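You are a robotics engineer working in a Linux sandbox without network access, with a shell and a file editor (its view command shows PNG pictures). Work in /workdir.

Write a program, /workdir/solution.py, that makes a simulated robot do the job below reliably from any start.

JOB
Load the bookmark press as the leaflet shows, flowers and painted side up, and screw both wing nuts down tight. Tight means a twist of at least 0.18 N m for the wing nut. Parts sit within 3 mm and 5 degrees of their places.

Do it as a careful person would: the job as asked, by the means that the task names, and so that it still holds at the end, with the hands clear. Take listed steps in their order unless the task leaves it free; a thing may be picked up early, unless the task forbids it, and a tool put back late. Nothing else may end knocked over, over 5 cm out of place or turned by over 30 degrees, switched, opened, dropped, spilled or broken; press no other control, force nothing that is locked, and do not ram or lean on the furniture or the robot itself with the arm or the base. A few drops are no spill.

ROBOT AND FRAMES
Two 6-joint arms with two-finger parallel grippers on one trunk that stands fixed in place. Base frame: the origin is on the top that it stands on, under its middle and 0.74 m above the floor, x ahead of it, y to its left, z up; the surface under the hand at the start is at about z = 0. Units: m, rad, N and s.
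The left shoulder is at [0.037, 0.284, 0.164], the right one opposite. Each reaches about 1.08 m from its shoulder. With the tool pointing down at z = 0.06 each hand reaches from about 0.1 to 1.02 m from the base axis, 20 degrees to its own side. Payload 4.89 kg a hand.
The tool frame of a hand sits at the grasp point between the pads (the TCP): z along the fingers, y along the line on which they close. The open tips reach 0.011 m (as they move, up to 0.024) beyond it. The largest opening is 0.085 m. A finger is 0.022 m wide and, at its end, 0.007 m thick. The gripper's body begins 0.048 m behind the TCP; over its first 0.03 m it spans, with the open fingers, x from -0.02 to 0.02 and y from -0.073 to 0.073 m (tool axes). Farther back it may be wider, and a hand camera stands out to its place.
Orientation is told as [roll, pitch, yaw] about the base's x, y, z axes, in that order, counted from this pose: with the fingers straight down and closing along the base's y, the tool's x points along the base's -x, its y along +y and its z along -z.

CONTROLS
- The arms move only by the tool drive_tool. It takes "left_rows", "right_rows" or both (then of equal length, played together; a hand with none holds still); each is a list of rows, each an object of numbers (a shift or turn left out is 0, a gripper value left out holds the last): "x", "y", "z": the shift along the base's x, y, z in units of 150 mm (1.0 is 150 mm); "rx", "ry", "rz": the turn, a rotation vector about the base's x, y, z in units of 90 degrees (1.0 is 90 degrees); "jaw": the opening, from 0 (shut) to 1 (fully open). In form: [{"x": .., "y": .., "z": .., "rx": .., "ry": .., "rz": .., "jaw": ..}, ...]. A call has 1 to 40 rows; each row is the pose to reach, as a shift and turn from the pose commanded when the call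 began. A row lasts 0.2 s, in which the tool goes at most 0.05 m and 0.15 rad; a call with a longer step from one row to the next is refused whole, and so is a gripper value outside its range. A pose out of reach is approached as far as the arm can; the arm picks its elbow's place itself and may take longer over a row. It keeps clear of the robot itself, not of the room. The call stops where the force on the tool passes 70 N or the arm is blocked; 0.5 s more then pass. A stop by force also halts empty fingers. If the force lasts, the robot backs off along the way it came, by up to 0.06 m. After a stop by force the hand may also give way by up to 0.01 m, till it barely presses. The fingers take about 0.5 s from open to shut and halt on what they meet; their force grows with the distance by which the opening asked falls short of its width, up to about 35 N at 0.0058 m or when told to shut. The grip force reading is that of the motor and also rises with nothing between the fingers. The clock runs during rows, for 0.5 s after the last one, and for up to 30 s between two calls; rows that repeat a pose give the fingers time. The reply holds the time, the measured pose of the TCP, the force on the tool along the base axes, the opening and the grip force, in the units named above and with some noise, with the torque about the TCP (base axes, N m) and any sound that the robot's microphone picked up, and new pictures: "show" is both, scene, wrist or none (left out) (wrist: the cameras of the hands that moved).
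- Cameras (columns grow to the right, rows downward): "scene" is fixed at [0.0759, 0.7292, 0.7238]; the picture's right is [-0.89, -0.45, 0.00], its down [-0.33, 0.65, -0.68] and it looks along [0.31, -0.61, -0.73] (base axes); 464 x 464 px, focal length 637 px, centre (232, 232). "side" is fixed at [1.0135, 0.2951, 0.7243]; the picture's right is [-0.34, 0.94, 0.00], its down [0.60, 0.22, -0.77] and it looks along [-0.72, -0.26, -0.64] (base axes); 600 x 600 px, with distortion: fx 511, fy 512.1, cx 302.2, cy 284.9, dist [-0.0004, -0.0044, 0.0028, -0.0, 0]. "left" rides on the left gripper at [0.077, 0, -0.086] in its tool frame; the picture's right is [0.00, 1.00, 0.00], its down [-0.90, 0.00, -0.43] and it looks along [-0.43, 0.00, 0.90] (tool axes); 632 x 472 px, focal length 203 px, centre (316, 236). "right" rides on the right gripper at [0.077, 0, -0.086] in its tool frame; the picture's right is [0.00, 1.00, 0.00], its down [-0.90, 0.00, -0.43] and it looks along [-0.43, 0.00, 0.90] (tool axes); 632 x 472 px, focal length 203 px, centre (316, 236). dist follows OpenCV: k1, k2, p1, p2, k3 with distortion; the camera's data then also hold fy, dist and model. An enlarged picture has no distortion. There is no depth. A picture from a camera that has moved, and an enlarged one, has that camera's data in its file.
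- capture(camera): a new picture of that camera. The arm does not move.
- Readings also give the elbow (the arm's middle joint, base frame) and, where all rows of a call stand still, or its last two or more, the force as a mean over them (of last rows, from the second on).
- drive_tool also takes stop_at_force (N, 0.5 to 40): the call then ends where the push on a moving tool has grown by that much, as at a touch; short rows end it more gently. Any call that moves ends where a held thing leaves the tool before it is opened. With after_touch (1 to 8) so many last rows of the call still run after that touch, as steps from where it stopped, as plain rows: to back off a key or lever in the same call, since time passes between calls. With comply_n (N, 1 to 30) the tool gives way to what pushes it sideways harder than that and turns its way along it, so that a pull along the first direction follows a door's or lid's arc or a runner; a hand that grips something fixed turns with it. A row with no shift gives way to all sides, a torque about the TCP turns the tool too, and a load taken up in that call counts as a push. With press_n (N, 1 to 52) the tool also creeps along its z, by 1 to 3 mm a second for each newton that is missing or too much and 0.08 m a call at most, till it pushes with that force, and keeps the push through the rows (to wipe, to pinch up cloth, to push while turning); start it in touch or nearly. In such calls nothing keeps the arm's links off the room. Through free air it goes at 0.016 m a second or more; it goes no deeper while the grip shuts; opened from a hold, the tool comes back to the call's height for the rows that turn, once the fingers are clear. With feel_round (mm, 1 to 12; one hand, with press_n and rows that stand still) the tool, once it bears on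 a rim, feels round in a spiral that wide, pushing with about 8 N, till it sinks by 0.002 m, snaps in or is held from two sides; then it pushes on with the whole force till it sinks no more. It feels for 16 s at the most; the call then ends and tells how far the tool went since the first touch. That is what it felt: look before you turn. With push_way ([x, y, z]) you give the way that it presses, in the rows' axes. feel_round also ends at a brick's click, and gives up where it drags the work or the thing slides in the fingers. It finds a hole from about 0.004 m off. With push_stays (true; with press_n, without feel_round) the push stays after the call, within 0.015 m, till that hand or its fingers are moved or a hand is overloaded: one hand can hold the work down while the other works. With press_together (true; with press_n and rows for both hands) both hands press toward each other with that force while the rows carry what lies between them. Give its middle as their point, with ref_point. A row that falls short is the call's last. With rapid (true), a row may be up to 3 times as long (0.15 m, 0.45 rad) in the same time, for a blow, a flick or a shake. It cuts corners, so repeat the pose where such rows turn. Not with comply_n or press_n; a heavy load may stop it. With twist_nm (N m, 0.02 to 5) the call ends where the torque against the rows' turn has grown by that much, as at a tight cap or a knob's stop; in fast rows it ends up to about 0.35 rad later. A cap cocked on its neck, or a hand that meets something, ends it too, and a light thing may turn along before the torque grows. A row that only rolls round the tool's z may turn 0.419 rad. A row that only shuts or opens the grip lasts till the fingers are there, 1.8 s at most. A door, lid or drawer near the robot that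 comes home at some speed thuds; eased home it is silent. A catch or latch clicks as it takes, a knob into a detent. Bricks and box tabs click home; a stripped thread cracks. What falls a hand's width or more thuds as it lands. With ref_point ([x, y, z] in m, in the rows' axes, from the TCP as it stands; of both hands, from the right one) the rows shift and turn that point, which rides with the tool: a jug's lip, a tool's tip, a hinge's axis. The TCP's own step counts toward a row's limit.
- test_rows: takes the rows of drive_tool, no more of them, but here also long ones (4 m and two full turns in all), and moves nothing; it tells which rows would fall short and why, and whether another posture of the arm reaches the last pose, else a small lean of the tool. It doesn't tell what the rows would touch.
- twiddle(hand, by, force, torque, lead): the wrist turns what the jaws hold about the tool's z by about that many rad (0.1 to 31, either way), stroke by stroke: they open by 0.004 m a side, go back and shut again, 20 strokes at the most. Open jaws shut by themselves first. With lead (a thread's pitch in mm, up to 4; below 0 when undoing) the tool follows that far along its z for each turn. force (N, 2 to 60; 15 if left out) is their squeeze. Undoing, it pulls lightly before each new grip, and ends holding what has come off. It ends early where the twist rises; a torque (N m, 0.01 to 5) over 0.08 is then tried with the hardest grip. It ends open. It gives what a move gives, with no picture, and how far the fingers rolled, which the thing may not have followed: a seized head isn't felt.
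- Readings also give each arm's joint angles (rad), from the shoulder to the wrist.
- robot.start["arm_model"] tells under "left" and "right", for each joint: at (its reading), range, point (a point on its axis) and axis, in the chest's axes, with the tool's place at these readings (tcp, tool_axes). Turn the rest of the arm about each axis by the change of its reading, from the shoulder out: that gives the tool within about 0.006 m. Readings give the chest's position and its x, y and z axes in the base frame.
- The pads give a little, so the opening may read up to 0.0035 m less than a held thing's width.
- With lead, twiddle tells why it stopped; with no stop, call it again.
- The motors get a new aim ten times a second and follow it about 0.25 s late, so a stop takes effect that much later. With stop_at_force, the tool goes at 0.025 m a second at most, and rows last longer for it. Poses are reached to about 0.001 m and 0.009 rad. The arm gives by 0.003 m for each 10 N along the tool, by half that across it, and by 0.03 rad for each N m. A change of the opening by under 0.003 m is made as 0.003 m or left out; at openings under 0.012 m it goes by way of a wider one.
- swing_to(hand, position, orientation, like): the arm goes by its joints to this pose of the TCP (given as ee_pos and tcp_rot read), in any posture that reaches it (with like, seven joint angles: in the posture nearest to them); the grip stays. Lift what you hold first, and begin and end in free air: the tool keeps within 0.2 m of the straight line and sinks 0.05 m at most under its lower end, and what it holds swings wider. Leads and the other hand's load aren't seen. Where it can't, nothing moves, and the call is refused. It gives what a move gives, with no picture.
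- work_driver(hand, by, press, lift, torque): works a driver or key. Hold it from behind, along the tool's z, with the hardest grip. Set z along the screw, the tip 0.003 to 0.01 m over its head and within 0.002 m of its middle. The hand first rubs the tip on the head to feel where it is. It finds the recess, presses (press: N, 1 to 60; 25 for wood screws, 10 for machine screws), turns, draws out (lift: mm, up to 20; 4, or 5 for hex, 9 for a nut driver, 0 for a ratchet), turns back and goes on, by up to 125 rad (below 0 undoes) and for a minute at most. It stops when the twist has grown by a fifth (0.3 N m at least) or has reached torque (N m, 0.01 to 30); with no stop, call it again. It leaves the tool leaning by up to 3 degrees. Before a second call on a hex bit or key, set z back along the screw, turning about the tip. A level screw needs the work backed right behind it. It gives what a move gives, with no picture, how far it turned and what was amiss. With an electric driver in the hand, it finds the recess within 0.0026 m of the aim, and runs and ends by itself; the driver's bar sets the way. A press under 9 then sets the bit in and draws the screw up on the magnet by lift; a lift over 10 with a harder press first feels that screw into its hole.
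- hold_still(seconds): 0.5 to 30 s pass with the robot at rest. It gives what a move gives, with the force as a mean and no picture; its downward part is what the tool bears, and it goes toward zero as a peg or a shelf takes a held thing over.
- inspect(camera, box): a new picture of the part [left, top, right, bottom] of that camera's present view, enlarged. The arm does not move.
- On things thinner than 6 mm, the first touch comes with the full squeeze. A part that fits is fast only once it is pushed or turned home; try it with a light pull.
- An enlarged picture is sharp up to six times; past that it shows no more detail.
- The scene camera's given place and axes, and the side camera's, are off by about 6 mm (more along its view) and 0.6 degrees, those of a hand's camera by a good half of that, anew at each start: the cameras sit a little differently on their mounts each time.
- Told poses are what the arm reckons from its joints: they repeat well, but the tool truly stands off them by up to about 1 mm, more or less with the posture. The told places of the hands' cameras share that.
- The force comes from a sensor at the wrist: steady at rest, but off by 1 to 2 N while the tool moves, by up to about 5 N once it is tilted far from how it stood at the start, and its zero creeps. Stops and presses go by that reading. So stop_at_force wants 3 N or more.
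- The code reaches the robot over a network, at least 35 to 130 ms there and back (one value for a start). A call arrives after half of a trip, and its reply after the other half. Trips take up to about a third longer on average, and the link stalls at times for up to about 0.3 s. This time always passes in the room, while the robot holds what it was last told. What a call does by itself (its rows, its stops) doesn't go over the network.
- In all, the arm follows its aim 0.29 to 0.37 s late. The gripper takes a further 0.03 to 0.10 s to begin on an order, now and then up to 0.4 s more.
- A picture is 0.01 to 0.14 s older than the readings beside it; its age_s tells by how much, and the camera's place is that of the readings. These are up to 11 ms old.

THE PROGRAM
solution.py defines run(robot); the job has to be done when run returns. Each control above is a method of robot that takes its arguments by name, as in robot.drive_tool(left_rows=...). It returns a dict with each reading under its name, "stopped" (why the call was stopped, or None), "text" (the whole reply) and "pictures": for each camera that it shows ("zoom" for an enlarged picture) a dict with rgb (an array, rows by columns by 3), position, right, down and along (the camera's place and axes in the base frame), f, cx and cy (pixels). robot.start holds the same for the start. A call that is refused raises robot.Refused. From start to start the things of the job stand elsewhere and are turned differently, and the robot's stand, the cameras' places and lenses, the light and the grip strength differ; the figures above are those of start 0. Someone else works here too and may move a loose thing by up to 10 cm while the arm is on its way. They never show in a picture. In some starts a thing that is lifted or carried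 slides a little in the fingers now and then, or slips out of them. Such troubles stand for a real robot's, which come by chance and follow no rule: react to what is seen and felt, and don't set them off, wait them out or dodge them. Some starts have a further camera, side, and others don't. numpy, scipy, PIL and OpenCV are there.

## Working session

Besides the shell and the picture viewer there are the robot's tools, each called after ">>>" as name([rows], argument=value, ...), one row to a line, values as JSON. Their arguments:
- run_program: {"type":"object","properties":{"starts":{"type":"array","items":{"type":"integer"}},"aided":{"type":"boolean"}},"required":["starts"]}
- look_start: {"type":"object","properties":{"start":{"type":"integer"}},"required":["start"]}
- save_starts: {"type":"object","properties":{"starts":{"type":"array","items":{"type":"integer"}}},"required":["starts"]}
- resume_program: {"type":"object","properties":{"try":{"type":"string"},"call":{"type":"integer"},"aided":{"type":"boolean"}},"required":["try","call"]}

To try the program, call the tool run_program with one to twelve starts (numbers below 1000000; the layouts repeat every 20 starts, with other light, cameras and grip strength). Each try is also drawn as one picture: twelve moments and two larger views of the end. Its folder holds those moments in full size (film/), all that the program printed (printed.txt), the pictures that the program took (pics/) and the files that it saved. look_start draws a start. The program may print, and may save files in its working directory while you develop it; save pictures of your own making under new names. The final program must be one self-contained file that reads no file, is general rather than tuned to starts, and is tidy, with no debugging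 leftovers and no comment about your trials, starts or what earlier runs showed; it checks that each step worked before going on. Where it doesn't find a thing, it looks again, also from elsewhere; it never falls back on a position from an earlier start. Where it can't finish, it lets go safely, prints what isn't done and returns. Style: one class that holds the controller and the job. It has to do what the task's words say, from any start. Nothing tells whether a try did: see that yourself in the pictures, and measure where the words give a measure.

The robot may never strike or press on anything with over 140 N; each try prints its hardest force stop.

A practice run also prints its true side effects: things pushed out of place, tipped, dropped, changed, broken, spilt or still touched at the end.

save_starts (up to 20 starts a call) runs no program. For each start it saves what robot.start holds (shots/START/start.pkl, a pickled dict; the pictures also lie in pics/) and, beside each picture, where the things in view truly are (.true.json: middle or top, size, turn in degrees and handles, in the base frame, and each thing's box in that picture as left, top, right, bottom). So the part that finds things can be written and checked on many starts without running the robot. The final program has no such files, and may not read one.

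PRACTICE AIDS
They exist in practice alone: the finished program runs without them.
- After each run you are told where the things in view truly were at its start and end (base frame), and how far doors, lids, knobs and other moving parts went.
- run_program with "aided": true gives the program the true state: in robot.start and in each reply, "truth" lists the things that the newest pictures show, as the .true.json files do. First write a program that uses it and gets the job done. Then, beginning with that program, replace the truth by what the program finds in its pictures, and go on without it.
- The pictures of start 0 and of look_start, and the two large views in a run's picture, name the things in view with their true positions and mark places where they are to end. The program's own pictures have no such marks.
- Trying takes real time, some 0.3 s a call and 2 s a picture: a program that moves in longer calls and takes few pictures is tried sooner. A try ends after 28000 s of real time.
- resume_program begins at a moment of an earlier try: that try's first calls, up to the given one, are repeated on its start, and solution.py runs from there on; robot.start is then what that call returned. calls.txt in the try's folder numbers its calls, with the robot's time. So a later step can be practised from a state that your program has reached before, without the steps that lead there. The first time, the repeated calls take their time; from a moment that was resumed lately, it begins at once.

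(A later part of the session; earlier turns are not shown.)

```bash
cd /workdir && sed -n 420,830p core.py
```

```text
        self.mount = {hand: inv(self.pose(hand)) @ told_pose(robot.start["pictures"][hand]) for hand in SIDE}
        self.wood = {}            # the table's colour in each camera
        self.leaflet = None       # the middle of its foot
        self.stand = []           # the solid that the leaflet and its stand fill
        self.middle = -0.12       # y of the table's middle; till it is measured, the wall is taken to be near
        self.press = None
        self.places = {}          # kind: where the loose sheets of that kind were seen
        self.boards = {}          # hand: the pose of the rest board on its side
        self.stack = ["base"]
        self.nuts = []            # the ends of the press (-1, 1) whose bolts bear a nut
        self.tight = set()
        self.active = "left"
        self.free_rails = []      # poses on the rails that sheets have been taken from
        self.load = {}            # hand: its part's widths, pose in the tool's frame and resting places
        self.misses = []          # the tool's poses in the grips on a nut that have failed in a row
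        self.decoys = []          # places where the part in work seemed to lie, but did not
        self.last_place = None    # where the part in work was last seen, put or lost

    # ------------------------------------------------------------ readings and the arms' geometry

    def call(self, control, **arguments):
        try:
            reply = getattr(self.robot, control)(**arguments)
        except self.robot.Refused as refusal:
            raise RuntimeError(f"{control} was refused: {refusal}") from refusal
        if "left_ee_pos" in reply:
            self.now = reply
        return reply

    def pose(self, hand):
        turn = Rotation.from_euler("xyz", self.now[hand + "_tcp_rot"]).as_matrix()
        return frame(self.now[hand + "_ee_pos"], turn @ DOWN)

    def opening(self, hand):
        return float(np.clip(self.now[hand + "_grip_width"], 0, 0.085))

    def stack_top(self):
        return sum(THICKNESS[kind] for kind in self.stack)

    def forward(self, hand, angles):
        """The tool's pose and each joint's point and axis at these angles."""
        arm, link = self.arms[hand], frame(self.now["chest position"], np.transpose(self.now["chest axes"]))
        points, axes = [], []
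        for point, axis, angle in zip(np.array(arm["point"]), np.array(arm["axis"]), angles - arm["at"]):
            points.append(apply(link, point))
            axes.append(link[:3, :3] @ axis)
            turn = rot(axis * angle)
            link = link @ frame(point - turn @ point, turn)
        return link @ frame(arm["tcp"], np.transpose(arm["tool_axes"])), np.array(points), np.array(axes)

    def joints_for(self, hand, angles, goal):
        """The angles near these that put the tool at the goal, or None."""
        low, high = np.transpose(self.arms[hand]["range"])
        for _ in range(20):
            tool, points, axes = self.forward(hand, angles)
            miss = np.r_[goal[:3, 3] - tool[:3, 3], unrot(goal[:3, :3] @ tool[:3, :3].T)]
            if norm(miss) < 1e-3:
                return angles if np.all((angles > low + 0.02) & (angles < high - 0.02) | (low == high)) else None
            jacobian = np.vstack([np.cross(axes, tool[:3, 3] - points).T, axes.T])
            change = jacobian.T @ np.linalg.solve(jacobian @ jacobian.T + 1e-5 * np.eye(6), miss)
            angles = angles + change * min(1, 0.3 / np.abs(change).max())
        return None

    def clearance(self, hand, angles, opening):
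        """The least room between the arm, as a set of balls, and the table, the room, the leaflet and the press."""
        tool, points, _ = self.forward(hand, angles)
        half = opening / 2
        fingers = [[0, s * (half + 0.005), z, r] for s in (-1, 1) for z, r in ((0.005, 0.009), (-0.02, 0.013))]
        body = [[0, s * y, z, 0.02] for s in (-1, 1) for y, z in ((half + 0.008, -0.045), (half / 2 + 0.032, -0.07))]
        wrist = [[0, 0, z, 0.038] for z in (-0.095, -0.125, -0.16, -0.2)] + [[0, 0, -0.242, 0.058]]
        camera = [[0.072, 0, -0.1, 0.03]]
        balls = np.array(fingers + body + wrist + camera)
        centres = np.r_[apply(tool, balls[:, :3]), np.linspace(points[3], points[4], 5), points[5:6]]
        radii = np.r_[balls[:, 3], [0.06] * 6]
        x, y, z = centres.T
        wall = np.maximum(WALL_CORNER[0] - x, WALL_CORNER[1] + self.middle - y) - 1.25 * radii
        gaps = [(z - radii)[len(fingers):] - RAIL_TOP, 0.72 - np.abs(y) - radii, wall]
        gaps += [(centres @ solid[:, :3].T + solid[:, 3]).max(1) - radii for solid in self.stand]
        if self.press is not None:
            solid = solids_at(prism(box(-0.1, 0.1, -0.035, 0.035), 0, self.stack_top() + 0.012), self.press)[0]
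            gaps.append(((centres @ solid[:, :3].T + solid[:, 3]).max(1) - radii)[len(fingers):])
        return np.concatenate(gaps).min()

    # ------------------------------------------------------------ moving

    def route(self, hand, goals, opening=None, step=0.04):
        """Row poses through the goals that keep within the joints' ranges and off the room, or None."""
        opening = self.opening(hand) if opening is None else opening
        for long_way in (False, True):
            angles, path = np.array(self.now[hand + "_joint angles"]), [self.pose(hand)]
            least = min(0, self.clearance(hand, angles, opening) - 0.001)
            for goal in goals:
                high = min(path[-1][2, 3], goal[2, 3]) > TRAVEL_Z - 0.015
                legs = between(path[-1], goal, step, long_way and high and gap(path[-1], goal)[1] > 0.3)
                long_way = long_way and len(legs) < 22
                path += legs
            for pose in path[1:]:
                angles = self.joints_for(hand, angles, pose)
                if angles is None or self.clearance(hand, angles, opening) < least:
                    break
            else:
                return path[1:]
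        return None

    @staticmethod
    def rows(start, path):
        rows, last = [], np.zeros(3)
        for pose in path:
            turn = unrot(pose[:3, :3] @ start[:3, :3].T)
            last = turn if norm(turn - last) < np.pi else turn * (1 - 2 * np.pi / norm(turn))
            move = np.r_[(pose[:3, 3] - start[:3, 3]) / 0.15, last / (np.pi / 2)]
            rows.append(dict(zip(("x", "y", "z", "rx", "ry", "rz"), move.tolist())))
        return rows

    def from_base(self, place):
        """The level vector from the nearer arm's base to a place."""
        return min(((place - arm["point"][0]) * [1, 1, 0] for arm in self.arms.values()), key=norm)

    def plan(self, hand, goal, *further, opening=None):
        """A path over the things on the table to the goal, from which the further poses can be reached, or None."""
        def thinned(poses, count):
            return poses[::-1][::len(poses) // count + 1][::-1]

        start, outward = self.pose(hand), self.from_base(goal[:3, 3])
        rise, above = (shifted(pose, UP * max(0, TRAVEL_Z - pose[2, 3])) for pose in (start, goal))
        hub = tool_at([0.36, 0.18 * SIDE[hand], 0.25])
        margin = [shifted(pose, -0.005 * outward / norm(outward)) for pose in (above, goal)]
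        for goals in ([rise, above, goal], [rise, hub, above, goal]):
            path = self.route(hand, goals + list(further), opening)
            if path:
                end = 1 + next(i for i, pose in enumerate(path) if max(gap(pose, goal)) < 1e-6)
                rows = self.rows(start, thinned(path[:end], 26) + margin + thinned(path[end:], 12))
                if not any("short" in key for key in self.call("test_rows", **{hand + "_rows": rows})):
                    return path[:end]
        return None

    def follow(self, hand, path, **options):
        """Drive along a path; True if the call was stopped."""
        start, path = self.pose(hand), path + path[-1:]
        for i in range(0, len(path), 40):
            if self.call("drive_tool", **{hand + "_rows": self.rows(start, path[i:i + 40])}, **options)["stopped"]:
                return True
            start = path[i:i + 40][-1]
        distance, angle = gap(self.pose(hand), path[-1])
        if distance > 0.008 or angle > 0.05:
            raise RuntimeError(f"the {hand} hand fell short of its goal")
        return False

    def go(self, hand, path):
        if path is None:
            raise RuntimeError(f"the {hand} hand has no clear way")
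        if self.follow(hand, path):
            raise RuntimeError(self.now["stopped"])

    def travel(self, hand, goal):
        self.go(hand, self.plan(hand, goal))

    def travel_near(self, hand, goal):
        """Travel to a pose that need not be met exactly: if it is barred, to one farther in or ahead."""
        shifts = ([x, -y * SIDE[hand], 0] for y in (0, 0.04, 0.08, 0.12) for x in (0, 0.04))
        self.go(hand, next(filter(None, (self.plan(hand, shifted(goal, shift)) for shift in shifts)), None))

    def move(self, hand, goal):
        self.go(hand, self.route(hand, [goal]))

    def rise(self, hand, height):
        self.move(hand, shifted(self.pose(hand), UP * max(0, height - self.pose(hand)[2, 3])))

    def settle(self, hand, goal):
        """Move, then take out what the joints' play leaves over."""
        for _ in range(4):
            self.move(hand, goal)
            distance, angle = gap(self.pose(hand), goal)
            if distance < 0.0003 and angle < 0.003:
                break

    def lower(self, hand, goal, gently=0.008, force=3):
        """Go straight to the goal, slowly at the end; True if a touch ended it."""
        start = self.pose(hand)
        near = shifted(goal, (start - goal)[:3, 3] * gently / max(gap(start, goal)[0], gently))
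        return self.follow(hand, between(start, near, 0.004) + between(near, goal, 0.001), stop_at_force=force)

    def turn(self, hand, angle, pace, sink=0.0, **options):
        """Turn the hand about the vertical; True if the call was stopped."""
        steps = np.linspace(0, 1, int(abs(angle) / pace) + 2)[1:]
        rows = [{"rz": float(angle * t / (np.pi / 2)), "z": float(-sink * t / 0.15)} for t in steps]
        return bool(self.call("drive_tool", **{hand + "_rows": rows}, **options)["stopped"])

    def ease_off(self, hand):
        """Give way to the force on the hand, upward and then sideways, so that it does not spring when it opens."""
        for ways in (UP, 1 - UP):
            give = ways * self.now[hand + "_ft_force"] * ARM_GIVE
            if norm(give) > 0.0008:
                self.call("drive_tool", **{hand + "_rows": [dict(zip("xyz", (give / 0.15).tolist()))] * 2})

    def grip(self, hand, opening):
        self.call("drive_tool", **{hand + "_rows": [{"jaw": opening / 0.085}] * 2})
        return self.opening(hand)

    def park(self, hand, tucked=False):
        """Raise the hand out of the way; tucked in, the arm also leaves room for the other hand round its base."""
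        side = SIDE[hand]
        rest = tool_at([0.13, 0.15 * side, 0.64], -70 * DEG * side) if tucked else tool_at([0.38, 0.33 * side, 0.45])
        if self.pose(hand)[2, 3] < rest[2, 3] - 0.01:
            self.travel_near(hand, rest)

    def choose(self, hand, place=(0, 0)):
        """Give this hand the table, for work at this place."""
        self.park(OTHER[hand], place[0] < 0.3 and place[1] * SIDE[hand] < -0.1)
        self.active = hand
        return hand

    def hands_for(self, place):
        return sorted(SIDE, key=lambda hand: -SIDE[hand] * place[1] - 0.1 * (hand == self.active))

    def take_hold(self, hand, part, widths, rests):
        """Shut the fingers slowly on a part whose width is in this range, and lift it. Returns its pose in the hand."""
        held = inv(self.pose(hand)) @ part
        openings = np.arange(max(0, widths[0] - 0.003), self.opening(hand) - 0.003, 0.0034)
        self.call("drive_tool", **{hand + "_rows": [{"jaw": float(opening / 0.085)} for opening in openings[::-1]]})
        self.load[hand] = {"widths": widths, "held": held, "rests": rests}
        self.check_grip(hand)
        self.rise(hand, TRAVEL_Z)
        self.check_grip(hand)
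        return held

    def holds(self, hand):
        """Whether the fingers squeeze, at an opening that fits their part."""
        least, most = self.load[hand]["widths"] if hand in self.load else (0, 0)
        return least < self.opening(hand) < most and self.now[hand + "_grasp_force"] > 4

    def check_grip(self, hand):
        if not self.holds(hand):
            raise RuntimeError(f"the {hand} hand does not hold its part")

    def release(self, hand):
        """Open the fingers clear of the part, and note where it is left."""
        self.last_place = apply(self.pose(hand), self.load.pop(hand)["held"][:3, 3])
        self.grip(hand, float(np.clip(self.opening(hand) + 0.014, 0.042, 0.085)))

    def put_back(self, hand):
        """Lower the held part onto the first of its resting places that the hand can reach."""
        for rest, turn in itertools.product(self.load[hand]["rests"], (0, np.pi)):
            tool = rest @ level(0, 0, 0, turn) @ inv(self.load[hand]["held"])
            path = self.plan(hand, shifted(tool, 0.035 * UP), tool)
            if path:
                self.go(hand, path)
                self.lower(hand, tool, 0.02)
                return
        self.lower(hand, shifted(self.pose(hand), UP * (0.02 - self.pose(hand)[2, 3])))

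    def let_go(self, hand):
        """Put down what the hand still holds, open and rise."""
        with contextlib.suppress(*MISHAPS):
            if self.holds(hand):
                self.put_back(hand)
        if hand in self.load:
            self.release(hand)
        elif self.opening(hand) < 0.04:
            self.ease_off(hand)
            self.grip(hand, 0.042)
        self.rise(hand, TRAVEL_Z)

    def persist(self, tries, step, *arguments):
        """Do a step; after a mishap, free the hands and do it anew."""
        for left in reversed(range(tries)):
            try:
                return step(*arguments)
            except MISHAPS:
                for hand in SIDE:
                    with contextlib.suppress(*MISHAPS):
                        self.let_go(hand)
                if not left:
                    raise

    # ------------------------------------------------------------ looking

    def view(self, hand, picture):
        image, centre = picture["rgb"].astype(np.float32), np.array([picture["cx"], picture["cy"]]) - 0.5
        f = picture["f"]
        if picture.get("dist") is not None:
            lens, ideal = (np.array([[f, 0, centre[0]], [0, fy, centre[1]], [0, 0, 1]]) for fy in (picture["fy"], f))
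            image = cv2.undistort(image, lens, np.array(picture["dist"], float), None, ideal)
        gripper = solids_at(gripper_shape(self.opening(hand)), self.pose(hand))
        return {"hand": hand, "image": cv2.GaussianBlur(image, (0, 0), 0.6), "f": f, "centre": centre,
                "camera": self.pose(hand) @ self.mount[hand], "solids": gripper + self.stand}

    def look(self, hand):
        return self.view(hand, self.call("capture", camera=hand)["pictures"][hand])

    def magnify(self, view, point, size):
        """An enlarged picture of about this size (m) round a point."""
        whole = np.array(view["image"].shape[1::-1])
        pixels = np.ptp(project(view, point + size / 2 * np.r_[np.eye(3), -np.eye(3)]), axis=0).max()
        half = whole / 2 * np.clip(pixels / whole[1], 1 / 6, 0.9)
        middle = np.clip(project(view, point), half + 1, whole - half - 1)
        reply = self.call("inspect", camera=view["hand"], box=np.r_[middle - half, middle + half].astype(int).tolist())
        zoom = self.view(view["hand"], reply["pictures"]["zoom"])
        return dict(zoom, image=cv2.GaussianBlur(zoom["image"], (0, 0), 0.8), solids=view["solids"])

    def survey(self, hand, stations):
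        self.choose(hand)
        self.grip(hand, 0.085)
        views = []
        for x, y, z, yaw in stations:
            self.travel_near(hand, tool_at([x, y * SIDE[hand], z], yaw * DEG * SIDE[hand]))
            views.append(self.look(hand))
        return views

    def tints(self, view, points):
        """The colours at those of the points that are in sight."""
        seen = points[in_sight(view, points)]
        if not len(seen):
            return np.zeros((0, 2))
        return chroma(sample(view["image"], project(view, seen)[None])[0]) - self.wood.get(view["hand"], 0)

    def coloured(self, view, kind, points):
        tints, tolerance = self.tints(view, points), 0.035 + 0.12 * norm(TINT[kind]) + 0.06 * (kind == "base")
        return len(tints) > len(points) / 4 and norm(np.median(tints, 0) - TINT[kind]) < tolerance

    def find_slabs(self, views, kind, guesses, radius, freedom):
        """(pose, support) of the sheets of this kind, or the press, near the guessed poses; the clearest first."""
        shape, face, found = self.shapes[kind], self.stack[-1] if kind == "press" else kind, []
        border = grid(np.linspace(-0.088, 0.088, 23), (-0.022, 0.022))
        for view in views:
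            matches = (pose for pose in search(view, shape, guesses, radius, 0.002)
                       if self.coloured(view, face, apply(pose, border)))
            for match in itertools.islice(matches, 6):
                result = fit([view], shape, match, freedom, 0.004)
                found.append(fit(views, shape, result[0], freedom, 0.004) if views[1:] and result[1] > 0.35 else result)
        return distinct([(pose, support) for pose, support in found if support > (0.4 if kind == "press" else 0.46)])

    def any_way_round(self, views, kind, middle, radius, freedom, slope=0.0, bank=0.0):
        lean = frame(axes=rot([0, slope, 0]) @ rot([bank, 0, 0]))
        guesses = [level(*middle, yaw * DEG) @ lean for yaw in range(-87, 91, 3)]
        return self.find_slabs(views, kind, guesses, radius, freedom)

    def may_lie(self, sheet):
        """Whether a sheet at this pose would be clear of the table and of the leaflet with its pictures of sheets."""
        return room(apply(sheet, grid((-0.088, 0, 0.088), (-0.021, 0.021))), [TABLE, *self.stand]) > 0

    def look_twice(self, place):
        """Yield two views of a place, from either side of it."""
        hand = self.choose(self.hands_for(place)[0])
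        self.grip(hand, 0.085)
        y = np.clip(place[1], -0.4, 0.4)
        x = np.clip(place[0], np.interp(abs(y), (0.15, 0.3), (0.29, 0.35)), self.leaflet[0, 3] - 0.06)
        for yaw in sorted((-55 * DEG, 55 * DEG), key=lambda yaw: abs(yaw - lean_and_yaw(self.pose(hand))[1])):
            self.travel_near(hand, tool_at([x, y, 0.17], yaw))
            yield self.look(hand)

    def find_on_rails(self, hand, views, depth_errors):
        """(kind, pose) of the sheets on this hand's side, for a camera that may be off by these lengths."""
        sightings, sheets = [], []
        for view, kind, error in itertools.product(views, sorted(set(ORDER)), depth_errors):
            middle = 0.34, 0.3 * SIDE[hand], RAIL_TOP + THICKNESS[kind] + error
            sightings += [(kind, *match) for match in self.any_way_round([view], kind, middle, 0.24, STEADY)]
        for kind, pose, support in sorted(sightings, key=lambda sighting: -sighting[2]):
            if support > 0.55 and self.may_lie(pose) and all(gap(pose, old)[0] > 0.05 for _, old in sheets):
                sheets.append((kind, pose))
        return sheets

    def calibrate(self, hand, views, sheets):
        """Find how the camera sits, such that its views agree on where the sheets lie. Returns those seen often."""
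        marks = []
        for view, (index, (kind, pose)) in itertools.product(views, enumerate(sheets)):
            guesses = [pose @ level(0, 0, 0, yaw * DEG) for yaw in (0, -1.5, 1.5)]
            for seen, _ in self.find_slabs([view], kind, guesses, 0.02, STEADY)[:1]:
                points, tangents = outline(self.shapes[kind], seen, view["camera"][:3, 3])
                shown = in_sight(view, points)
                offset, strength, way, _ = edge_offsets(view, points[shown], tangents[shown], 0.0004)
                marks.append((view["camera"], index, apply(inv(seen), points[shown]),
                              apply(inv(view["camera"]), points[shown] + way * offset[:, None]),
                              way @ view["camera"][:3, :3] * strength[:, None]))
        if len(marks) < 6:
            raise RuntimeError(f"the {hand} camera shows too few sheets to be calibrated")

        def unpack(values):
            return frame(values[:3], rot(values[3:6])), [
                level(pose[0, 3] + x, pose[1, 3] + y, RAIL_TOP + THICKNESS[kind], heading(pose) + yaw)
                for (kind, pose), (x, y, yaw) in zip(sheets, values[6:].reshape(-1, 3))]

        def misses(values):
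            error, poses = unpack(values)
            return 1000 * np.concatenate([np.sum((apply(inv(camera @ error) @ poses[index], points) - seen) * way, 1)
                                          for camera, index, points, seen, way in marks] + [0.05 * values])

        result = least_squares(misses, np.zeros(6 + 3 * len(sheets)), loss="cauchy", f_scale=0.4, x_scale=0.001)
        if np.median(np.abs(result.fun)) > 0.35:
            raise RuntimeError(f"the {hand} camera's views do not agree")
        error, poses = unpack(result.x)
        self.mount[hand] = self.mount[hand] @ error
        for view in views:
            view["camera"] = view["camera"] @ error
        counts = np.bincount([mark[1] for mark in marks], minlength=len(sheets))
        return [(kind, pose) for (kind, _), pose, count in zip(sheets, poses, counts) if count > 2]

    def find_leaflet(self, views):
        """The foot of the leaflet: a long strip of paper with bare wood before and beside it."""
        cell, paper, count = 0.004, 0, 1e-3
        for view in views:
            image, valid, points = top_view(view, np.array([0.5, 0, 0]), 0.45, cell)
            tints = chroma(image) - self.wood[view["hand"]]
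            paper, count = paper + valid * (tints @ TINT["leaflet"] > 0.5 * norm(TINT["leaflet"]) ** 2), count + valid
        pattern = np.zeros((125, 12), np.float32)
        pattern[10:115, :6], pattern[:, 6:], pattern[10:115, 6:] = -1, -1, 1
        match = cv2.filter2D((paper / count - 0.5).astype(np.float32), -1, pattern, borderType=cv2.BORDER_CONSTANT)
        match[np.abs(points[..., 0] - 0.5) > 0.13] = 0
        if match.max() < 0.15 * pattern.size:
            raise RuntimeError("the leaflet was not found")
        x, y, _ = points.reshape(-1, 3)[match.argmax()]
```

```bash
cd /workdir && sed -n 830,1220p core.py
```

```text
        x, y, _ = points.reshape(-1, 3)[match.argmax()]
        self.leaflet = level(x - cell, y, 0)
        wedge = prism(np.array([[0, 0], [0.2, 0], [0.2, 0.27], [0.155, 0.27]]), -0.22, 0.22)
        self.stand = solids_at(wedge, self.leaflet @ frame(axes=rot([np.pi / 2, 0, 0])))
        for view in views:
            view["solids"] = view["solids"] + self.stand

    def take_stock(self):
        """Look the table over: the leaflet, the sheets, the cameras' mounts and the press."""
        surveys = {hand: self.survey(hand, OVERVIEW + CLOSE_VIEWS) for hand in SIDE}
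        overviews = [view for views in surveys.values() for view in views[:len(OVERVIEW)]]
        self.wood, self.places = {}, {kind: [] for kind in ORDER}
        for hand, views in surveys.items():
            table = grid(np.arange(0.14, 0.46, 0.01), SIDE[hand] * np.arange(-0.1, 0.45, 0.01))
            self.wood[hand] = np.median(np.vstack([self.tints(view, table) for view in views[:len(OVERVIEW)]]), 0)
        if self.leaflet is None:
            self.find_leaflet(overviews)
        for hand, views in surveys.items():
            self.calibrate(hand, views, self.find_on_rails(hand, views[1:4:2], (-0.01, 0, 0.01)))
            sheets = self.calibrate(hand, views, self.find_on_rails(hand, views[:2] + views[4:6], (0,)))
            guesses = [pose @ level(0, y, -pose[2, 3]) for _, pose in sheets for y in (-0.084, 0, 0.084)]
            self.boards[hand] = max((fit(views, self.shapes["rest board"], guess, FLAT) for guess in guesses),
                                    key=lambda result: result[1])[0]
            for kind, pose in sheets:
                self.places[kind].append(pose)
        self.middle = np.mean([board[1, 3] for board in self.boards.values()])
        if not self.see_press(overviews[::len(OVERVIEW)]):
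            raise RuntimeError("the press was not found")

    def see_press(self, views):
        """Find the press, about where it was or farther off; False if the views do not show it."""
        place = (0.32, self.middle) if self.press is None else self.press[:2, 3]
        found = [match for radius in (0.012, 0.06, 0.2)
                 for match in self.any_way_round(views, "press", (*place, self.stack_top()), radius, FLAT)]
        for pose, _ in distinct(found)[:1]:
            yaw = 0 if self.press is None else heading(self.press)
            self.press = level(*pose[:2, 3], 0, yaw + wrap(2 * (heading(pose) - yaw)) / 2)
        return bool(found)

    def see_board(self, views, place):
        """Find the rest board at this place anew, as it may have shifted."""
        shape = self.shapes["rest board"]
        for hand, board in self.boards.items():
            if np.abs(apply(inv(board), place)).max() < 0.17:
                guesses = [board @ level(0, 0, 0, yaw * DEG) for yaw in range(-8, 9, 2)]
                starts = [board, *itertools.islice(search(views[0], shape, guesses, 0.03, 0.002), 3)]
                pose, support = max((fit(views, shape, start, FLAT) for start in starts), key=lambda result: result[1])
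                self.boards[hand] = pose if support > 0.4 else board

    def bolt(self, end):
        return apply(self.press, [end * BOLT_X, 0, BOLT_TOP])

    def see_bolt(self, view, end):
        """The top of a bolt, from an enlarged picture; None if it is not where the press's pose puts it."""
        shape, guess = bolt_shape(min(0.02, BOLT_TOP - self.stack_top() - 0.002)), frame(self.bolt(end))
        zoom = self.magnify(view, guess[:3, 3] - 0.005 * UP, 0.04)
        starts = [guess, *itertools.islice(search(zoom, shape, [guess], 0.003, 0.0003), 2)]
        pose, support = max((fit([zoom], shape, start, (0.003, 0.003) + (1e-5,) * 4, 0.001) for start in starts),
                            key=lambda result: result[1])
        return pose[:3, 3] if support > 0.42 else None

    def sight_bolts(self, hand, station, ends, see_load, heights):
        """Go to station(), which follows the press, and find the tops of these bolts from there.

        Where they do not show, the press is looked for anew, from these heights above the station in turn.
        Returns the tops and what see_load(view) makes of the held part.
        """
        for height in heights:
            self.travel(hand, shifted(station(), UP * height))
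            view = self.look(hand)
            held = see_load(view)
            tops = [None if height else self.see_bolt(view, end) for end in ends]
            if all(top is not None for top in tops):
                return tops, held
            self.see_press([view])
        self.recheck_press(hand)
        raise RuntimeError("the bolts are not in sight")

    def recheck_press(self, hand):
        """Put down what the hand holds and look for the press with nothing in the camera's way."""
        self.let_go(hand)
        self.see_press(list(self.look_twice(self.press[:3, 3])))

    # ------------------------------------------------------------ the sheets

    def levelled(self, views, kind, sheet, support):
        """The sheet's pose, made exactly level if it seems to lie flat on the table, a rest board or the rails."""
        heights = apply(sheet, grid((-0.095, 0.095), (-0.028, 0.028)))[:, 2]
        tops = np.array([0, BOARD_TOP, RAIL_TOP]) + THICKNESS[kind]
        top = tops[np.abs(tops - heights.min()).argmin()]
        if np.abs(heights - top).max() < 0.012:
            flat, flat_support = fit(views, self.shapes[kind], level(*sheet[:2, 3], top, heading(sheet)), FLAT, 0.003)
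            if flat_support > support - 0.1 or np.abs(heights - top).max() < 0.0025:
                return flat
        return sheet

    def top_side(self, views, kind, sheet):
        """The sheet's pose with the flowers' side, if any, as its top; None if no view shows a side of such a sheet."""
        sides = sorted((sheet, turned_over(kind, sheet)), key=tilt)
        for side, other in (sides, sides[::-1]):
            face = apply(side, grid(np.linspace(-0.055, 0.055, 23), (-0.008, 0.008)))
            tints = [self.tints(view, face) for view in views if apply(inv(side), view["camera"][:3, 3])[2] > 0.01]
            spreads = [norm(seen - TINT[kind], axis=1) for seen in tints if len(seen) > 20]
            if kind == "card" and any(np.mean(spread < 0.06) > 0.7 for spread in spreads):
                return sides[0]
            if kind != "card" and spreads:
                return side if any(np.mean(spread > 0.3) > 0.2 for spread in spreads) else other
        return None

    def sharpened(self, views, kind, sheet, support):
        """Better a faint sighting by trying it nearer, farther and banked, which its long edges hardly tell apart."""
        eye, best = np.mean([view["camera"][:3, 3] for view in views], 0), (sheet, support)
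        for _ in range(3 if support < 0.62 else 0):
            starts = [shifted(best[0], nearer * (eye - best[0][:3, 3])) @ frame(axes=rot([bank * DEG, 0, 0]))
                      for nearer in (-0.1, -0.05, 0, 0.05, 0.1) for bank in (-8, 0, 8)]
            better = max((fit(views, self.shapes[kind], start, LOOSE, 0.004) for start in starts), key=lambda f: f[1])
            if better[1] < best[1] + 0.01:
                break
            best = better
        return best if best[1] > support + 0.04 and self.may_lie(best[0]) else (sheet, support)

    def trust(self, pose):
        """What a sighting counts for, given how often a part has seemed to lie there in vain."""
        return 0.8 ** sum(norm(pose[:3, 3] - decoy) < 0.025 for decoy in self.decoys)

    def spot_sheet(self, views, kind, place):
        """(pose, support) of the sheet of this kind that is nearest to a place, however it lies."""
        def possible(pose, support):
            afloat = room(apply(pose, self.shapes[kind]["edges"][:, 0]), [TABLE, *self.things()])
            face = self.top_side(views, kind, pose) if afloat < 0.012 else None
            return face is not None and (support > 0.56 or tilt(face) < 65 * DEG)

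        def distance(pose):
            return norm(pose[:2, 3] - place[:2])

        found = []
        for z, slope, bank in LIES:
            matches = self.any_way_round(views, kind, (*place[:2], z), 0.16, LOOSE, slope * DEG, bank * DEG)
            matches = [self.sharpened(views, kind, *match) for match in matches if self.may_lie(match[0])]
            found = distinct(found + [match for match in matches if possible(*match)])
            if any(support * self.trust(pose) > 0.62 and distance(pose) < 0.05 for pose, support in found):
                break
        found.sort(key=lambda match: distance(match[0]) - 0.3 * match[1] * self.trust(match[0]))
        for pose, support in found:
            sheet = self.top_side(views, kind, self.levelled(views, kind, pose, support))
            if sheet is not None:
                return sheet, support * self.trust(pose)
        return None, 0

    def find_sheet(self, kind):
        """The pose of the sheet in work, looked for where it was last and then all over the table."""
        around, sightings = [np.array([0.35, self.middle + y, 0]) for y in (0, 0.3, -0.3)], []
        for place in around if self.last_place is None else [self.last_place] + around:
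            sightings.append(self.spot_sheet(list(self.look_twice(place)), kind, place))
            if sightings[-1][1] > 0.45:
                break
        sheet, _ = max(sightings, key=lambda sighting: sighting[1])
        if sheet is None:
            raise RuntimeError(f"the {kind} was not found")
        self.last_place = sheet[:3, 3]
        return sheet

    def things(self):
        """The solids of the press, the rest boards and the sheets that still lie on them."""
        things = [(self.shapes["press"], shifted(self.press, UP * self.stack_top()))]
        things += [(self.shapes["rest board"], pose) for pose in self.boards.values()]
        things += [(self.shapes[kind], pose) for kind, poses in self.places.items() for pose in poses]
        return [solid for thing in things for solid in solids_at(*thing)]

    def clutter(self):
        return [TABLE, *self.stand, *self.things()]

    def pinches(self, kind, sheet):
        """Yield the pinches on a sheet's long edges that the hand has room for, those in its middle first.

        Each is the tool's pose in the sheet's frame, with the open tips level with its top, and the width to grip.
        """
        solids, bank = self.clutter(), np.arcsin(sheet[2, 1])
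        slants = (0, bank) if 0.1 < abs(bank) < 0.55 else (0,)
        for along, slant, turn in itertools.product((0.008, 0.028, 0.055, 0.08), slants, (0, np.pi)):
            width = SHEET_WIDTH * np.cos(slant) + THICKNESS[kind] * abs(np.sin(slant))
            tool = frame([along * np.cos(turn), 0, -THICKNESS[kind] / 2], rot([-slant, 0, 0]) @ rot(UP * turn) @ DOWN)
            edges = apply(inv(tool), grid([0], (-SHEET_WIDTH / 2, SHEET_WIDTH / 2)))
            tool = tool @ frame([0, 0, edges[:, 2].max() - finger_reach(width + SLACK)])
            if all(room(apply(sheet @ tool, gripper_points(width + SLACK) + depth * UP), solids) > -0.0005
                   for depth in (0.002, -0.015, -0.03, -0.045)):
                yield tool, width

    def strokes(self, kind, sheet):
        """(tool's pose, shift) of the free strokes that would move a sheet: to a pinch, or else into the open.

        A sheet that lies flat is drawn along by its face; one that leans is pushed by an end or its upper edge.
        """
        solids, lean, strokes = self.stand + self.things(), np.sign(sheet[2, 1]) * (abs(sheet[2, 1]) > 0.1), []
        face = apply(sheet, grid(np.linspace(-0.092, 0.092, 13), np.linspace(-0.025, 0.025, 5)))
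        edges = (0, 180) if abs(sheet[2, 1]) > 0.72 else (0, 180, -90 * lean)
        for angle in np.array(edges if lean else range(0, 360, 30)) * DEG:
            way, tips, yaw = rot(UP * (heading(sheet) + angle))[:, 0], sheet[:3, 3], heading(sheet) + np.pi / 2
            if lean:
                edge = [-0.095 * np.cos(angle), -0.028 * np.sin(angle) - 0.008 * lean * np.cos(angle) ** 2, 0]
                tips, yaw = apply(sheet, edge) - 0.015 * way - 0.002 * UP, heading(sheet) + angle
            tool, before = tool_at(tips + UP * finger_reach(0.012), yaw), None
            for far in np.arange(0, 0.125, 0.01):
                goal, moved = shifted(sheet, far * way), np.r_[face + UP * 0.002, apply(tool, gripper_points(0.012))]
                if room(moved + far * way, solids) < -0.001 or goal[0, 3] < min(0.21, sheet[0, 3]):
                    break
                along = next((abs(pinch[0, 3]) for pinch, _ in self.pinches(kind, goal)), None)
                if None not in (along, before):
                    strokes.append((far + 1.5 * max(along, before), tool, (far + 0.004) * way))
                elif far > 0.015:
                    spaces = [min(room(point[None] * [1, 1, 0], solids), 0.03) for point in face[::2] + far * way]
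                    strokes.append((1 - np.mean(spaces), tool, (far + 0.004) * way))
                before = along
        return [stroke[1:] for stroke in sorted(strokes, key=lambda stroke: stroke[0])]

    def draw_clear(self, kind, sheet):
        """Move a sheet that the fingers cannot get at, with the first of the strokes that a hand can make."""
        place, strokes = sheet[:3, 3], self.strokes(kind, sheet)[:35]
        for hand, (tool, shift), turn in itertools.product(self.hands_for(place), strokes, (0, np.pi)):
            tool = tool @ level(0, 0, 0, turn)
            self.choose(hand, place)
            path = self.plan(hand, shifted(tool, 0.03 * UP), tool, shifted(tool, shift), opening=0.012)
            if path:
                break
        else:
            self.decoys.append(place)
            raise RuntimeError(f"the {kind} is out of reach")
        self.grip(hand, 0.012)
        self.go(hand, path)
        touched = self.lower(hand, shifted(tool, -0.004 * UP))
        if abs(sheet[2, 1]) > 0.1:
            self.move(hand, shifted(self.pose(hand), 0.001 * touched * UP))
            self.follow(hand, between(self.pose(hand), shifted(self.pose(hand), shift), 0.003), stop_at_force=4)
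        elif touched:
            stroke = [self.pose(hand)] * 4 + between(self.pose(hand), shifted(self.pose(hand), shift), 0.003)
            self.call("drive_tool", **{hand + "_rows": self.rows(stroke[0], stroke)}, press_n=4)
        self.last_place = place + shift / 2
        self.rise(hand, TRAVEL_Z)

    def take_sheet(self, kind, sheet):
        """Pinch a sheet and lift it. Returns the hand and the sheet's pose in the tool's frame.

        The open finger tips feel whether there is room beside the sheet; if there is none, it is drawn clear.
        """
        def pinch(depth):
            return sheet @ tool @ frame(depth * UP)

        def look_again():
            views = [self.look(hand)]
            for match in self.find_slabs(views, kind, [sheet], 0.008, STEADY)[:1]:
                return self.levelled(views, kind, *match)
            self.decoys.append(sheet[:3, 3])
            raise RuntimeError(f"the {kind} is no longer where it was")

        blocked = []
        for hand, (tool, width) in itertools.product(self.hands_for(sheet[:3, 3]), self.pinches(kind, sheet)):
            if any(abs(tool[0, 3] - along) < 0.025 for along in blocked):
                continue
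            path = self.plan(self.choose(hand, sheet[:3, 3]), pinch(-0.045), pinch(0.005), opening=width + SLACK)
            if path is None:
                continue
            self.grip(hand, width + SLACK)
            self.go(hand, path)
            sheet = look_again()
            self.settle(hand, pinch(-0.035))
            self.lower(hand, pinch(THICKNESS[kind] + 0.0026))
            if (inv(pinch(0)) @ self.pose(hand))[2, 3] > 0.002 + 0.002 * (abs(pinch(0)[2, 1]) > 0.2):
                self.move(hand, self.pose(hand) @ frame(UP * (finger_reach(width + SLACK) - finger_reach(width))))
                return hand, self.take_hold(hand, sheet, (width - 0.004, width + 0.004), [*self.free_rails, sheet])
            self.move(hand, pinch(-0.045))
            blocked.append(tool[0, 3])
        self.draw_clear(kind, sheet)
        raise RuntimeError(f"the fingers found no room beside the {kind}")

    def take_by_faces(self, kind, sheet):
        """Pinch a sheet that stands on edge, so that it can be let down onto its back. False if there is no room."""
        place, up, thickness = sheet[:3, 3], np.sign(sheet[2, 1]), THICKNESS[kind]
        opening, foot = thickness + 2 * SLACK, frame([0, -up * SHEET_WIDTH / 2, -thickness])
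        rests = [rails @ level(0, 0, 0, turn) @ foot @ frame(axes=rot([up * 50 * DEG, 0, 0])) @ inv(foot)
                 for rails in self.free_rails for turn in (0, np.pi)]
        tips = sheet @ frame([0, up * 0.016, -thickness / 2], rot([up * np.pi / 2, 0, 0]))
        for hand, turn in itertools.product(self.hands_for(place), (0, np.pi)):
            tool = tips @ level(0, 0, -finger_reach(opening), turn)
            if room(apply(tool, gripper_points(opening)), self.clutter()) < 0:
                continue
            path = self.plan(self.choose(hand, place), tool @ frame(-0.035 * UP), tool, opening=opening)
            if path:
                self.grip(hand, opening)
                self.go(hand, path)
                self.lower(hand, tool, 0.02)
                self.take_hold(hand, sheet, (0.0015, thickness + 0.003), [*rests, sheet])
                self.rise(hand, 0.18)
                return True
        return False

    def hand_over(self, giver, kind, held):
        """Pass a sheet that is held by its back to the other hand, which takes it by its face and holds it level."""
        taker, held = OTHER[giver], self.see_held_sheet(self.look(giver), kind, held)
        tips = apply(held, [np.sign(held[0, 0]) * 0.075, 0, -THICKNESS[kind] / 2])
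        pinch = frame(tips, rot([0, 220 * DEG, 0])) @ frame(-finger_reach(SHEET_WIDTH) * UP)
        self.grip(taker, 0.075)
        self.rise(giver, 0.22)
        for x, yaw in itertools.product((0.32, 0.36, 0.28), np.array([90, 105, 75]) * DEG * SIDE[giver]):
            offer = tool_at([x, self.middle, 0.22], yaw, 70 * DEG)
            take, turned = offer @ pinch, tool_at(apply(offer, tips) + 0.02 * UP, yaw, 40 * DEG)
            path = self.plan(giver, offer, offer @ frame(-0.05 * UP))
            if path and self.route(taker, [take @ frame(-0.05 * UP), take, turned]):
                break
        else:
            raise RuntimeError(f"the hands cannot meet to turn the {kind} over")
        self.go(giver, path)
        self.check_grip(giver)
        self.move(taker, take @ frame(-0.05 * UP))
        self.settle(taker, self.pose(giver) @ pinch)
        face = turned_over(kind, self.pose(giver) @ held)
        self.take_hold(taker, face, (SHEET_WIDTH - 0.004, SHEET_WIDTH + 0.004), self.free_rails)
        self.release(giver)
        self.move(giver, offer @ frame(-0.05 * UP))
        self.park(giver, tucked=True)
        self.move(self.choose(taker), turned)

    def see_held_sheet(self, view, kind, held):
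        """The held sheet's pose in the tool's frame, measured anew. It is added to what blocks the view."""
        hand, shape = view["hand"], self.shapes[kind]
        self.check_grip(hand)
        tool, freedom = self.pose(hand), (0.005, 0.002, 0.003, 0.06, 0.05, 0.01)
        sheet, support = fit([view], shape, tool @ held, freedom)
        if support < 0.55:
            slides = itertools.product(np.arange(-0.03, 0.031, 0.005), (0, 0.004, -0.004), np.arange(-16, 17, 4) * DEG)
            sheet, support = max((fit([view], shape, tool @ held @ frame([x, 0, z], rot([0, pitch, 0])), freedom)
                                  for x, z, pitch in slides), key=lambda result: result[1])
        if support < 0.45:
            raise RuntimeError(f"the {kind} is not seen in the hand")
        zooms = [self.magnify(view, apply(sheet, [end * BOLT_X, 0, 0]), 0.07) for end in (-1, 1)]
        sheet = fit([view] + zooms, shape, sheet, freedom, 0.001)[0]
        view["solids"] = view["solids"] + solids_at(shape, sheet)
        return inv(tool) @ sheet

    def slip_on(self, hand, kind, held):
        """Bring the held sheet's holes down over both bolts and let go."""
        def crosswise():
            yaw = heading(self.press) - np.copysign(np.pi / 2, heading(self.press))
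            return tool_at(apply(level(*self.press[:2, 3], TRAVEL_Z, yaw), [0.03, 0, 0]), yaw)

        def tool_for(clearance):
            return shifted(self.press, UP * (BOLT_TOP + clearance + THICKNESS[kind])) @ inv(held)

        for attempt in range(4):
            heights = (0.1,) * (attempt > 1) + (0, 0, 0.1, 0, 0.18, 0)
            (rear, front), held = self.sight_bolts(hand, crosswise, (-1, 1),
                                                   lambda view: self.see_held_sheet(view, kind, held), heights)
            if abs(norm(front - rear) - 2 * BOLT_X) > 0.003:
                continue
            self.press = level(*(rear + front)[:2] / 2, 0, np.arctan2(*(front - rear)[1::-1]))
            self.travel(hand, tool_for(0.008))
            held = self.see_held_sheet(self.look(hand), kind, held)
            self.settle(hand, tool_for(0.003))
            self.lower(hand, tool_for(-0.008), 0.011, force=4)
            self.check_grip(hand)
            if self.pose(hand)[2, 3] < tool_for(-0.0055)[2, 3]:
                tips = apply(tool_for(0), finger_corners(SHEET_WIDTH))[:, 2].min()
                self.lower(hand, tool_for(self.stack_top() + 0.0015 - min(tips, BOLT_TOP)), 0.002, force=6)
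                if self.see_bolt(self.look(hand), -1) is not None:
                    self.release(hand)
                    return
        self.recheck_press(hand)
        raise RuntimeError(f"the {kind} did not go onto the bolts")

    def seated(self, kind):
        """Whether a sheet that was left at the press lies face up on the stack, with the bolts through it."""
        if self.last_place is None or norm(self.last_place[:2] - self.press[:2, 3]) > 0.05:
            return False
        hand = self.choose(self.active)
        self.travel(hand, tool_at(apply(self.press, [0.04, 0, 0.15]), heading(self.press)))
        view, top = self.look(hand), shifted(self.press, UP * (self.stack_top() + THICKNESS[kind]))
        corners = [grid(x * np.linspace(0.06, 0.088, 8), (y * 0.019, y * 0.023)) for x in (-1, 1) for y in (-1, 1)]
        face = self.top_side([view], kind, top)
        return (face is not None and face[2, 2] > 0 and all(self.coloured(view, kind, apply(top, c)) for c in corners)
                and all(self.see_bolt(view, end) is not None for end in (-1, 1)))

    def lay(self, kind):
        """Bring the next sheet onto the stack. One that is not held as it should be is put back on the rails first."""
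        if not self.seated(kind):
            sheet = self.find_sheet(kind)
            if abs(sheet[2, 1]) > 0.87 and self.take_by_faces(kind, sheet):
                raise RuntimeError(f"the {kind} has to be laid flat")
            hand, held = self.take_sheet(kind, min(sheet, turned_over(kind, sheet), key=tilt))
            if abs(held[0, 3]) > 0.03 or abs(held[2, 1]) > 0.08:
                raise RuntimeError(f"the {kind} has to be taken anew, squarely and in its middle")
            if sheet[2, 2] < 0:
                self.hand_over(hand, kind, held)
```

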